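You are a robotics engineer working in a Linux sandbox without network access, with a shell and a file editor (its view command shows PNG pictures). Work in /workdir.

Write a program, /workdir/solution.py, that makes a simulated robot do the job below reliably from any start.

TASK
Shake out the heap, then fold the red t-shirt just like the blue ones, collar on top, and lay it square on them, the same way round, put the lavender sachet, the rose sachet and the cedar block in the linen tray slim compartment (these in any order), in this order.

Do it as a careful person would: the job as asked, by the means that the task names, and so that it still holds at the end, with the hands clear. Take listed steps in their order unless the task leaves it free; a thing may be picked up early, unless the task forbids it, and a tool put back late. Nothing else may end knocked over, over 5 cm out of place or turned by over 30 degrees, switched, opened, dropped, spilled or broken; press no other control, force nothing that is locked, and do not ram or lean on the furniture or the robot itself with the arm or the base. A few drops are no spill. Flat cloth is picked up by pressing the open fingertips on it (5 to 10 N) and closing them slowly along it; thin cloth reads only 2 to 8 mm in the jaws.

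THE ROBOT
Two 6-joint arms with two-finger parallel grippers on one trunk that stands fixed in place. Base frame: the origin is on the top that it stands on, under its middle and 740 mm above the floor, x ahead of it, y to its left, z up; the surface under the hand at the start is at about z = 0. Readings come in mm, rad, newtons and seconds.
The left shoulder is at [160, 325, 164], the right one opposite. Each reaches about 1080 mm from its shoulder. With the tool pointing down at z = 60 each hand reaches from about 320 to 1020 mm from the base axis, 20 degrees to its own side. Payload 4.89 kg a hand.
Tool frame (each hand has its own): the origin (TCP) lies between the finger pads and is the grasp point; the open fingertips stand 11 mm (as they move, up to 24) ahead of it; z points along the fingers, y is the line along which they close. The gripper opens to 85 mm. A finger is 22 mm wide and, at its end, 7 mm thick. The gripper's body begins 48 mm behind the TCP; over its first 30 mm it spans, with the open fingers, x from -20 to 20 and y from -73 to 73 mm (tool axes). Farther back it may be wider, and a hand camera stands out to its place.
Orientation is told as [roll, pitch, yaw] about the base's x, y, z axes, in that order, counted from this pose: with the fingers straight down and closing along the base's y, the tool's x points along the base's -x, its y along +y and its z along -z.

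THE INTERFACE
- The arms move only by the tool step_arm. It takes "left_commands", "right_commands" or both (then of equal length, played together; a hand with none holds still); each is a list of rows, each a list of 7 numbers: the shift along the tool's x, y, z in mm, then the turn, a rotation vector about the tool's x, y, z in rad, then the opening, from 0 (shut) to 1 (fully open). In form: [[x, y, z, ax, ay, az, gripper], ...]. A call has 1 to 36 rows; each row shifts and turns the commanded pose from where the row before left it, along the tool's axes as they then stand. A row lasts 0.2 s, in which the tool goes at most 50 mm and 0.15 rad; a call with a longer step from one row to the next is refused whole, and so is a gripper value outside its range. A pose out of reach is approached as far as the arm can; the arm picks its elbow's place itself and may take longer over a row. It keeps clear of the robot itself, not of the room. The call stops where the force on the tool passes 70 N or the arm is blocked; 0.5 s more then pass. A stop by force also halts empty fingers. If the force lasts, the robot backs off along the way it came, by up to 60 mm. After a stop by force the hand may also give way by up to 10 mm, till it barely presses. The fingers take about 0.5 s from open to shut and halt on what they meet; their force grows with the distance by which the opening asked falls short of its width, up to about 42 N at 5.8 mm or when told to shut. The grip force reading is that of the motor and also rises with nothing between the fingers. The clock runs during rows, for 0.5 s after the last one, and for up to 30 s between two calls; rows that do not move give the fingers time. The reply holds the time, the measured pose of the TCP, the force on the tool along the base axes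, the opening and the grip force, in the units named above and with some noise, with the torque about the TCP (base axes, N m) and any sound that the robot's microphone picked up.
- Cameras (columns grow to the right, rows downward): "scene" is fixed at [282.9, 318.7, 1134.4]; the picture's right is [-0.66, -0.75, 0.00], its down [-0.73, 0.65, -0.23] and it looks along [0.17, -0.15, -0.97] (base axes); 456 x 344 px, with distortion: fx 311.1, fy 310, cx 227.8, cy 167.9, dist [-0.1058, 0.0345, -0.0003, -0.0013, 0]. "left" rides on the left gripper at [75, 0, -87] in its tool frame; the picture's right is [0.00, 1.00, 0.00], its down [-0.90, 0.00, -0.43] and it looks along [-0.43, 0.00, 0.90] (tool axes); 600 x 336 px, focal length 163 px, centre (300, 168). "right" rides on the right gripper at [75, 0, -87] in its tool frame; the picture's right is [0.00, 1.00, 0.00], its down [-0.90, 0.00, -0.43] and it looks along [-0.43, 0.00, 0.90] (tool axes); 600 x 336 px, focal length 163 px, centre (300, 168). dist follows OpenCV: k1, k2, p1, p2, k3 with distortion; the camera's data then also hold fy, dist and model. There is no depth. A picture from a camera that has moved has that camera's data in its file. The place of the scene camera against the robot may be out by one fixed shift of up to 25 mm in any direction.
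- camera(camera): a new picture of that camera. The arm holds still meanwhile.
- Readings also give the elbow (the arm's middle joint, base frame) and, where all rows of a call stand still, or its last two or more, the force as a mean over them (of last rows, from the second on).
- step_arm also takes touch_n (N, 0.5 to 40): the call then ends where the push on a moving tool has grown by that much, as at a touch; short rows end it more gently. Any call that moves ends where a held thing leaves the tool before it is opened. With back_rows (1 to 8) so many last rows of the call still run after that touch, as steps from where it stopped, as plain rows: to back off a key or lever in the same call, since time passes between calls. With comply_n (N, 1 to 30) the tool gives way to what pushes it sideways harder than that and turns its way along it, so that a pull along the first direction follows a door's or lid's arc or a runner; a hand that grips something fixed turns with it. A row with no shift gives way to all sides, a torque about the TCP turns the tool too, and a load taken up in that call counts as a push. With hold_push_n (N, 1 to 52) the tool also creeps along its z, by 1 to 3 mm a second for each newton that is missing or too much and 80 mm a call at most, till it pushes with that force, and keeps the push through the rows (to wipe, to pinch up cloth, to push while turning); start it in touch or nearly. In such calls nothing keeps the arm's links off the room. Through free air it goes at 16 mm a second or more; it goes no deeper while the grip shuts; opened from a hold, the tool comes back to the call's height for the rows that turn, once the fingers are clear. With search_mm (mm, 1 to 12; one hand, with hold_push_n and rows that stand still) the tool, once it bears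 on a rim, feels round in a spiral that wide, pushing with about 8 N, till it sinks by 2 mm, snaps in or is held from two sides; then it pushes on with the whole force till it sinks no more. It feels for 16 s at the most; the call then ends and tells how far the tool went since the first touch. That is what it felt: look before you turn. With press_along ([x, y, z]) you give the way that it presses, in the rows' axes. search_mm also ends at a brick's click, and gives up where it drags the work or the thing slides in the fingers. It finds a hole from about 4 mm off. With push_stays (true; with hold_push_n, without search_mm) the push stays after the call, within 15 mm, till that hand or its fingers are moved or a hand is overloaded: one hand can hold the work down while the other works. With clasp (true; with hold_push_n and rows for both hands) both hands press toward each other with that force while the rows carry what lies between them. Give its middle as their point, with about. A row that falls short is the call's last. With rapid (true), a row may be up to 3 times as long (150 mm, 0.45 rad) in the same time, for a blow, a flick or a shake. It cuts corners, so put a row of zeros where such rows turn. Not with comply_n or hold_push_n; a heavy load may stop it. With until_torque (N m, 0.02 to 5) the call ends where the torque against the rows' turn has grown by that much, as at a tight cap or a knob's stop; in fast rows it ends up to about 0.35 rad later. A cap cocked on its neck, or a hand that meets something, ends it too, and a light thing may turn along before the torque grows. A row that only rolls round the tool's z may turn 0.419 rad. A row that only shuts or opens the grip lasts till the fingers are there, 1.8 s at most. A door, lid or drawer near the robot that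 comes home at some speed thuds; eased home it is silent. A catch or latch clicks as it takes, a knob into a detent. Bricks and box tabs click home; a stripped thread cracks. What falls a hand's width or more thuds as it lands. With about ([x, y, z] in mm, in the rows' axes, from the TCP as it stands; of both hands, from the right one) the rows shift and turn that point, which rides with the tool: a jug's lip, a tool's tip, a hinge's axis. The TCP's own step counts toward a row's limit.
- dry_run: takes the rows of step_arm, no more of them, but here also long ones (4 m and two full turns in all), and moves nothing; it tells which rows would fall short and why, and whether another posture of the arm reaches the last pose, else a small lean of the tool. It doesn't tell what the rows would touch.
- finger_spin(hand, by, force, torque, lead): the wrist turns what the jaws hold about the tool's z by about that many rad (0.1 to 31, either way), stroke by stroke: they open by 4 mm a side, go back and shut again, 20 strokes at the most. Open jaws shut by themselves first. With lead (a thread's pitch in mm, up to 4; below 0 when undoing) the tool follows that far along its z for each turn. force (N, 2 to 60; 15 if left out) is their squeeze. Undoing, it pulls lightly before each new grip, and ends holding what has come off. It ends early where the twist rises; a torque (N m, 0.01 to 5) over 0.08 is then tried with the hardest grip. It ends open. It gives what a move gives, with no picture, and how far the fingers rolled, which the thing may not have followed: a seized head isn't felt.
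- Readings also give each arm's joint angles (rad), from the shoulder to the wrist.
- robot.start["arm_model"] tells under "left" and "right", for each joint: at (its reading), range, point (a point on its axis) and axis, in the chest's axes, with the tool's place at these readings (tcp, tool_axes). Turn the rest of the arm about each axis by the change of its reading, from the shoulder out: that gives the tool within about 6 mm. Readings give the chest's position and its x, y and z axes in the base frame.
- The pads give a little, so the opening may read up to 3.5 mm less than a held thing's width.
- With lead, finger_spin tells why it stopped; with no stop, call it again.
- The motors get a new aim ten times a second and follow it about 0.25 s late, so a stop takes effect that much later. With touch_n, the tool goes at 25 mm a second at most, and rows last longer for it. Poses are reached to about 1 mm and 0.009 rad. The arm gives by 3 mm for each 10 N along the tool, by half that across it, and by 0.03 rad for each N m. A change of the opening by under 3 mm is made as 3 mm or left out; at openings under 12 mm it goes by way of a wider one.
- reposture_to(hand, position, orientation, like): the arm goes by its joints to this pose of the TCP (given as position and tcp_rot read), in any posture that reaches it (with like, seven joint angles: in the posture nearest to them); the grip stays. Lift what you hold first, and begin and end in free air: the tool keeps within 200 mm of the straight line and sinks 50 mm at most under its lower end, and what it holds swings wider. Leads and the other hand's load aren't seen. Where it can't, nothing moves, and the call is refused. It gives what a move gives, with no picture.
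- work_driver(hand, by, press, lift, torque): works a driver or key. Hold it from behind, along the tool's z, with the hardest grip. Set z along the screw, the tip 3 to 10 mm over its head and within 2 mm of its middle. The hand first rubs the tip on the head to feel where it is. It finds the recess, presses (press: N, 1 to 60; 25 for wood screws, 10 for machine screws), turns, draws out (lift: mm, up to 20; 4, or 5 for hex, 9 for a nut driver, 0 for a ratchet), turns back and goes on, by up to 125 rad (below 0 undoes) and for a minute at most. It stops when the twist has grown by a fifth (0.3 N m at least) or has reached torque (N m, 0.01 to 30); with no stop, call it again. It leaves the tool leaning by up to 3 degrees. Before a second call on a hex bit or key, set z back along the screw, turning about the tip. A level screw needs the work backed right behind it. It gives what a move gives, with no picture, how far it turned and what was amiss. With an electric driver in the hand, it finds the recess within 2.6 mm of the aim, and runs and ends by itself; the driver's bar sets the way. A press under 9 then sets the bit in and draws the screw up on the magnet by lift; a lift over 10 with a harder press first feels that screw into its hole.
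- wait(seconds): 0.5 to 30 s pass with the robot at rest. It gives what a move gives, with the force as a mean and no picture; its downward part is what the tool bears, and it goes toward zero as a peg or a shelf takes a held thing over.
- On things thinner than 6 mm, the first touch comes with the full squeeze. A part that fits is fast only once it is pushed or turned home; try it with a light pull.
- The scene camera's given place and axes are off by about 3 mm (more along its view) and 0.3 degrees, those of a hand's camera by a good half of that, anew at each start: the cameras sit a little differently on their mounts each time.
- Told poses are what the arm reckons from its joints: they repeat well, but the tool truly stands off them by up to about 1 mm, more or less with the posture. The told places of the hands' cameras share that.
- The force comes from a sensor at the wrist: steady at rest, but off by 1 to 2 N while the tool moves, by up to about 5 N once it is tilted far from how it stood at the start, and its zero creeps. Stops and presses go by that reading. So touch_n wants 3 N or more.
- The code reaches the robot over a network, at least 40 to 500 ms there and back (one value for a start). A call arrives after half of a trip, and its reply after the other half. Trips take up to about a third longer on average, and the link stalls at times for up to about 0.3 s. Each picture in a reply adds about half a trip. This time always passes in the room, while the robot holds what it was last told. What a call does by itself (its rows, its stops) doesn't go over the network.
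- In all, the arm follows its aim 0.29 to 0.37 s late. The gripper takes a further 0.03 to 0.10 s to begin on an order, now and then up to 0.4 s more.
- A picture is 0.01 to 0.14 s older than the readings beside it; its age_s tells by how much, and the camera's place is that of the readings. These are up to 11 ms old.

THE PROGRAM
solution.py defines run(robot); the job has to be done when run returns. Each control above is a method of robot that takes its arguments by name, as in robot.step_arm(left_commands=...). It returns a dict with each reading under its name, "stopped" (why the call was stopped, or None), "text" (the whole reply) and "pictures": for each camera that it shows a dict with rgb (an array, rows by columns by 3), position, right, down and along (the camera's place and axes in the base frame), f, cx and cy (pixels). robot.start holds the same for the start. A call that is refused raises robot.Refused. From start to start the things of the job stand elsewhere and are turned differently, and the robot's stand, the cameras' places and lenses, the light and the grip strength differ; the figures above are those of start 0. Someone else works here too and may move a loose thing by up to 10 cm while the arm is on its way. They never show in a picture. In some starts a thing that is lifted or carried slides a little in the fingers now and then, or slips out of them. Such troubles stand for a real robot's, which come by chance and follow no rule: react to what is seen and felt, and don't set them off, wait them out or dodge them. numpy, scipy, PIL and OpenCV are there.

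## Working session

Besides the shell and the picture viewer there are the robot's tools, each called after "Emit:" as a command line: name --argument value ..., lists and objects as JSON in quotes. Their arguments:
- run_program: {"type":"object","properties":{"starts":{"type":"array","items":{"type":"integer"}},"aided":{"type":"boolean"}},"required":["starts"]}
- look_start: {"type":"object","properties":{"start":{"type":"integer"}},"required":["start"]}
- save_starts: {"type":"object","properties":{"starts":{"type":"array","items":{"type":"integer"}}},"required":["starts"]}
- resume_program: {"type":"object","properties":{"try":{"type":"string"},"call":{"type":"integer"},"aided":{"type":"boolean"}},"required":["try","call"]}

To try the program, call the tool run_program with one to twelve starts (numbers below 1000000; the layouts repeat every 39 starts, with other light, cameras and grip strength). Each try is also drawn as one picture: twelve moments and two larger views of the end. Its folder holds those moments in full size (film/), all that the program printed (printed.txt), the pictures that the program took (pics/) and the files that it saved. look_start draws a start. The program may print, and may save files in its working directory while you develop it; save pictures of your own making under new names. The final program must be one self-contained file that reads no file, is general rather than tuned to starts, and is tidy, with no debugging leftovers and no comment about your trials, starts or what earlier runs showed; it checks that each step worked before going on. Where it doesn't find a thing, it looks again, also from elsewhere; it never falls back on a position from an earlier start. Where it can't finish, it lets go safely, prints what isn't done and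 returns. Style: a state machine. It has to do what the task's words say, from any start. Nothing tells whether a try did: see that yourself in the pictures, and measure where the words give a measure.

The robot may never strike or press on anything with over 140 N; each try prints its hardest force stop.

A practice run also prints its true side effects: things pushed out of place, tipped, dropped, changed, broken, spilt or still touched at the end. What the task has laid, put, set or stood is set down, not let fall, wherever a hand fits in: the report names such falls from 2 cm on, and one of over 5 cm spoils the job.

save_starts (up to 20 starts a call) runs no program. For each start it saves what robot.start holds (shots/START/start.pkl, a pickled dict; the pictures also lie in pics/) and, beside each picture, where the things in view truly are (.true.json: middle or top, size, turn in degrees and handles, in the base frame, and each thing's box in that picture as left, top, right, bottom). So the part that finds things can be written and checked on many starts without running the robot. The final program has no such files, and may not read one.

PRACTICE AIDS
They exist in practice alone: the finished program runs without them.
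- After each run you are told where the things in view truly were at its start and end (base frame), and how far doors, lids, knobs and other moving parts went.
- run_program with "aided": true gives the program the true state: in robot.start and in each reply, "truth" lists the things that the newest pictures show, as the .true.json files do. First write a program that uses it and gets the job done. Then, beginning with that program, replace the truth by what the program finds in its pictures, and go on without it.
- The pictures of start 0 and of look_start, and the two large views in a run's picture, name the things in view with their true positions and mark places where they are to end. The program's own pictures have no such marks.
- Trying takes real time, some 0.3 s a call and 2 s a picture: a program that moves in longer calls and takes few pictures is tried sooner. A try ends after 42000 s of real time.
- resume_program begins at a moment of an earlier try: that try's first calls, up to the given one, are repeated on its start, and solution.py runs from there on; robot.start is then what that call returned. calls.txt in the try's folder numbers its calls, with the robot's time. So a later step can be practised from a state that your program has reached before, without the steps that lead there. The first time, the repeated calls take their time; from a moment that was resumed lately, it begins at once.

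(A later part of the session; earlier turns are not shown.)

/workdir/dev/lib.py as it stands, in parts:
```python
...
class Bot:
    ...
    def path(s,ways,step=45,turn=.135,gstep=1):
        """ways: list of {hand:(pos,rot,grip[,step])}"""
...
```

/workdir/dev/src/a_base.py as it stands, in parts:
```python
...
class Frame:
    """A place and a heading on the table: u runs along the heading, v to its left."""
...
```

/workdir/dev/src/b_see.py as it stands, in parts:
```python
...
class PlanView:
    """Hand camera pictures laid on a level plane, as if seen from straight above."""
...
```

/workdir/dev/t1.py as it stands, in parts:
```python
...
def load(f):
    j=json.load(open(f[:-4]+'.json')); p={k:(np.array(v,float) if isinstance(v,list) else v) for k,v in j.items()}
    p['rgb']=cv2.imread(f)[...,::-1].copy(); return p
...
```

```bash
cd /workdir; python3 - <<'E'
import sys,glob,pickle,cv2,numpy as np
sys.path.insert(0,'dev'); from t1 import load,S
T=pickle.load(open(sorted(glob.glob('runs/018_start159/p*_stack_left.pkl'))[0],'rb'))['truth']
print([(t['centre'],t.get('size')) for t in T if 'blue' in t['name']])
F=S.Frame((490,329),np.radians(9)); tiles=[]
for n,z in(('080',44),('097',64)):
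    v=S.PlanView([load(f'runs/021_start236/pics/{n}_left.png')],F,(160,160),z,0.5)
    im=v.rgb.clip(0,255).astype('u1').transpose(1,0,2)[::-1,::-1,::-1].copy()
    for u in range(-130,131,10): cv2.line(im,(40 if u%50 else 20,320-2*u),(70,320-2*u),(255,255,255),1); cv2.putText(im,str(u),(575,324-2*u),0,.4,(255,255,255)); cv2.line(im,(545,320-2*u),(570,320-2*u),(255,255,255),1)
    cv2.rectangle(im,(320-190,320-230),(320+190,320+230),(0,255,0),1); tiles.append(im)
cv2.imwrite('dev/v.png',np.hstack(tiles))
E
```

```text
[([423.0, 554.0, 37.0], [189.0, 229.0, 21.0]), ([425.0, 566.0, 16.0], [189.0, 229.0, 21.0])]
```

View /workdir/dev/v3.png

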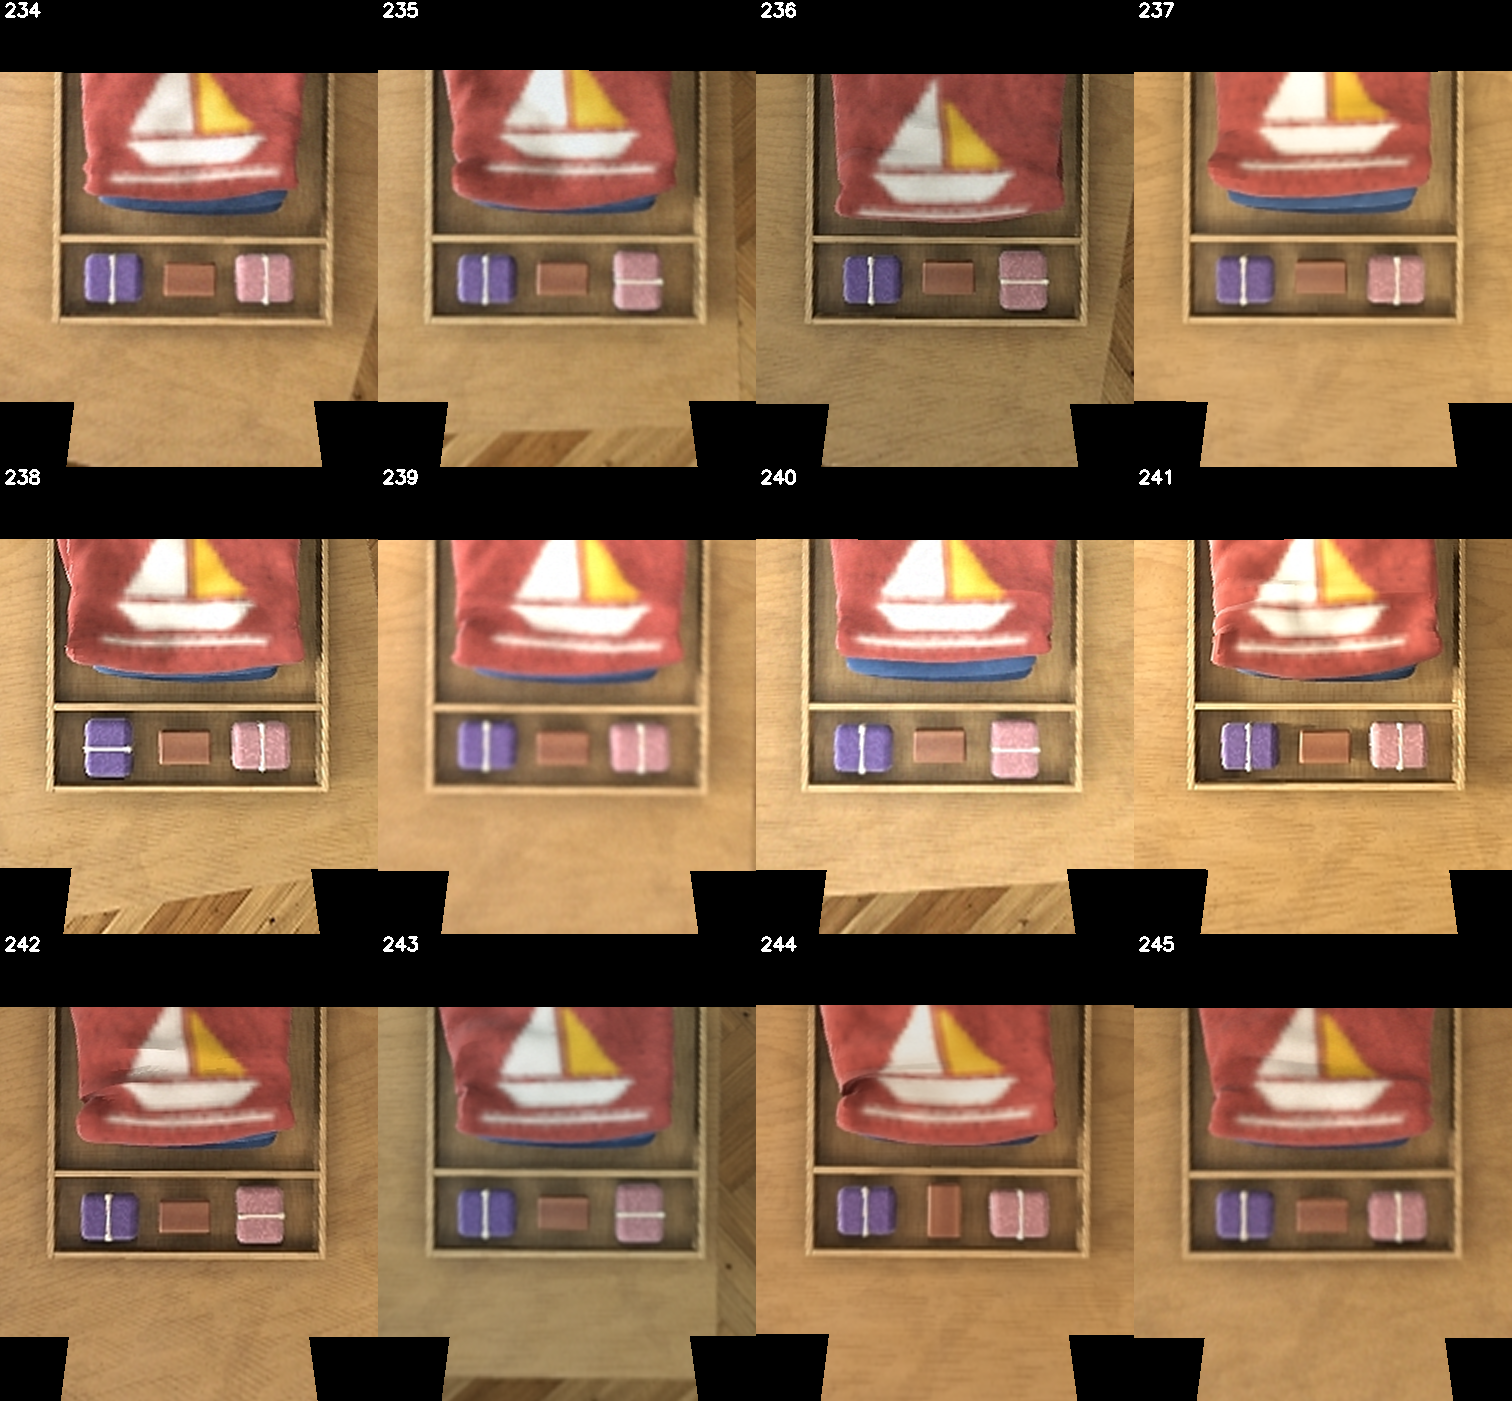

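View /workdir/dev/v.png

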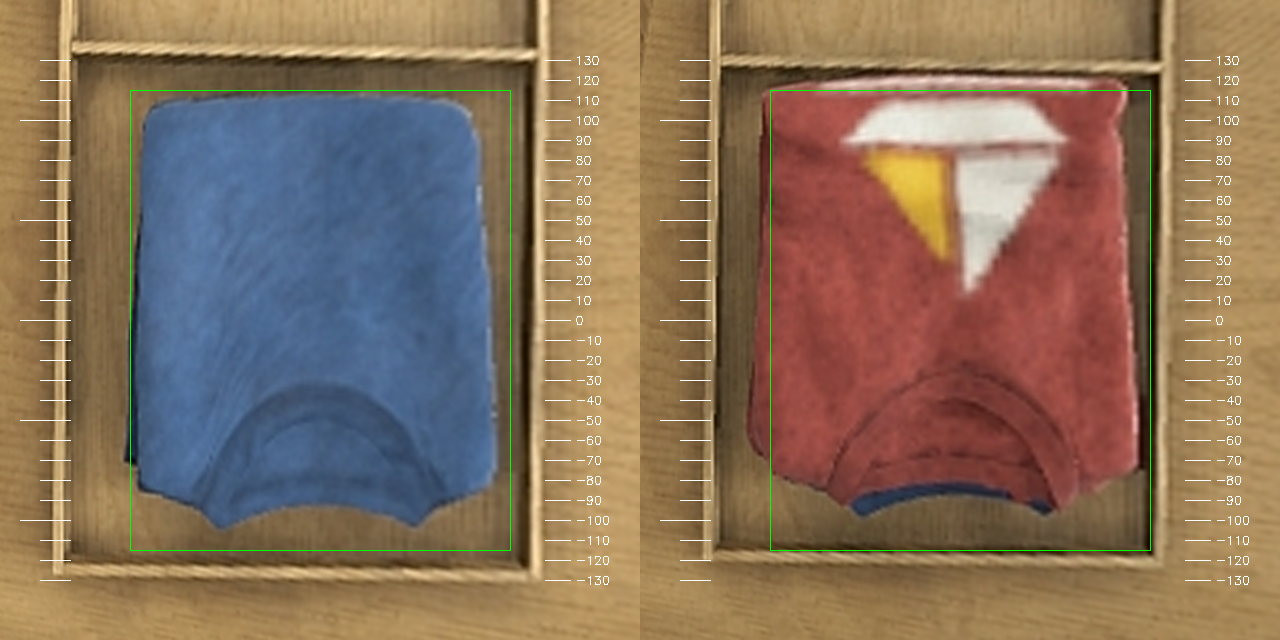

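```bash
cd /workdir; cmp solution.py runs/021_start245/solution.py && echo "solution.py is the version that was tried"; grep -n -E '^(import|from) ' solution.py; grep -n -E 'open\(|pickle|truth|aided|imwrite|sleep' solution.py; grep -n 'print(' solution.py; grep -n '#' solution.py | cut -c1-130
```

```text
solution.py is the version that was tried
5:from collections import Counter, namedtuple
6:from enum import Enum
7:from itertools import combinations
9:import cv2
10:import numpy as np
11:from scipy.spatial.transform import Rotation
1204:            print(f"Setback ({step.value}): {setback}.")
1209:        print(f"Not done: {part}.")
13:# The robot.
18:BODY_RADIUS = 280.0             # a low wrist has to stay this far from its shoulder's axis
25:# The things.
28:PILE_FRINGE = np.array([9.0, 3.0, 3.0, 3.0])    # its rounded edges reach this far past its outline
33:SMALL_THINGS = {    # tint: magenta and warmth against the table; berth: place along the slot
38:TINT_WEIGHTS = np.array([2.5, 1.0])     # glare changes the warmth more than the magenta
42:# Handling the cloth.
43:Pinch = namedtuple("Pinch", "opening inset push lean")  # inset: from the edge to the TCP
46:PACKET_PINCH = Pinch(48.0, 19.0, 9.0, 0.15)             # the lean lowers the outer finger
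48:STROKE = 45.0                   # the opened fingers stroke this far to flatten the pinched pleat
50:HANG = ((0, 476, 0),)           # courses: place along the lane, height and lean of the fingertips
56:FOLD_ALLOWANCE = 14.0           # a pinch draws the cloth outward and a crease takes some up
57:FOLD_SPRING = (22.0, -3.5)      # how a fold pinched on the table springs out and aside when let go
58:PILE_FOLD_SPRING = (9.0, 0.0)   # and one pinched on the pile
59:FOLD_FLARE = {1: 0.04, -1: 0.02}    # the left and the right crease draw in toward the hem
60:SLEEVE_BIAS = 0.4               # how much a sleeve is taken toward the shoulder
61:MOST_OVERHANG, MOST_SHORTFALL, MOST_SKEW = 15.0, 25.0, np.radians(6)    # against the pile
63:MOST_TRIES = 16                 # of any one step
66:# ---------------------------------------------------------------- geometry
159:# ---------------------------------------------------------------- the arms
377:# ---------------------------------------------------------------- seeing
562:# ---------------------------------------------------------------- the shirt's shapes
565:WAIST = np.arange(50, 221, 10)                  # stations from the hem, below the sleeves
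566:BODY = np.r_[30:231:20, 370, 375, 380]          # and those at the shoulders
691:# ---------------------------------------------------------------- the job
725:        self.pile = None            # the outline of the blue shirts
726:        self.slot = None            # the frame of the slim compartment
727:        self.lane = None            # the frame of the clear strip of table to fold on
729:        self.shirt_pictures = None  # kept until the shirt is touched
731:        self.count = Counter()      # how often each step was tried and each remedy used
732:        self.is_square = False      # whether the shirt was seen to lie neatly on the pile
734:    # Looking.
805:    # Handling the cloth.
941:    # The steps with the shirt.
1025:    # The sachets and the block.
1137:    # Setbacks.
```

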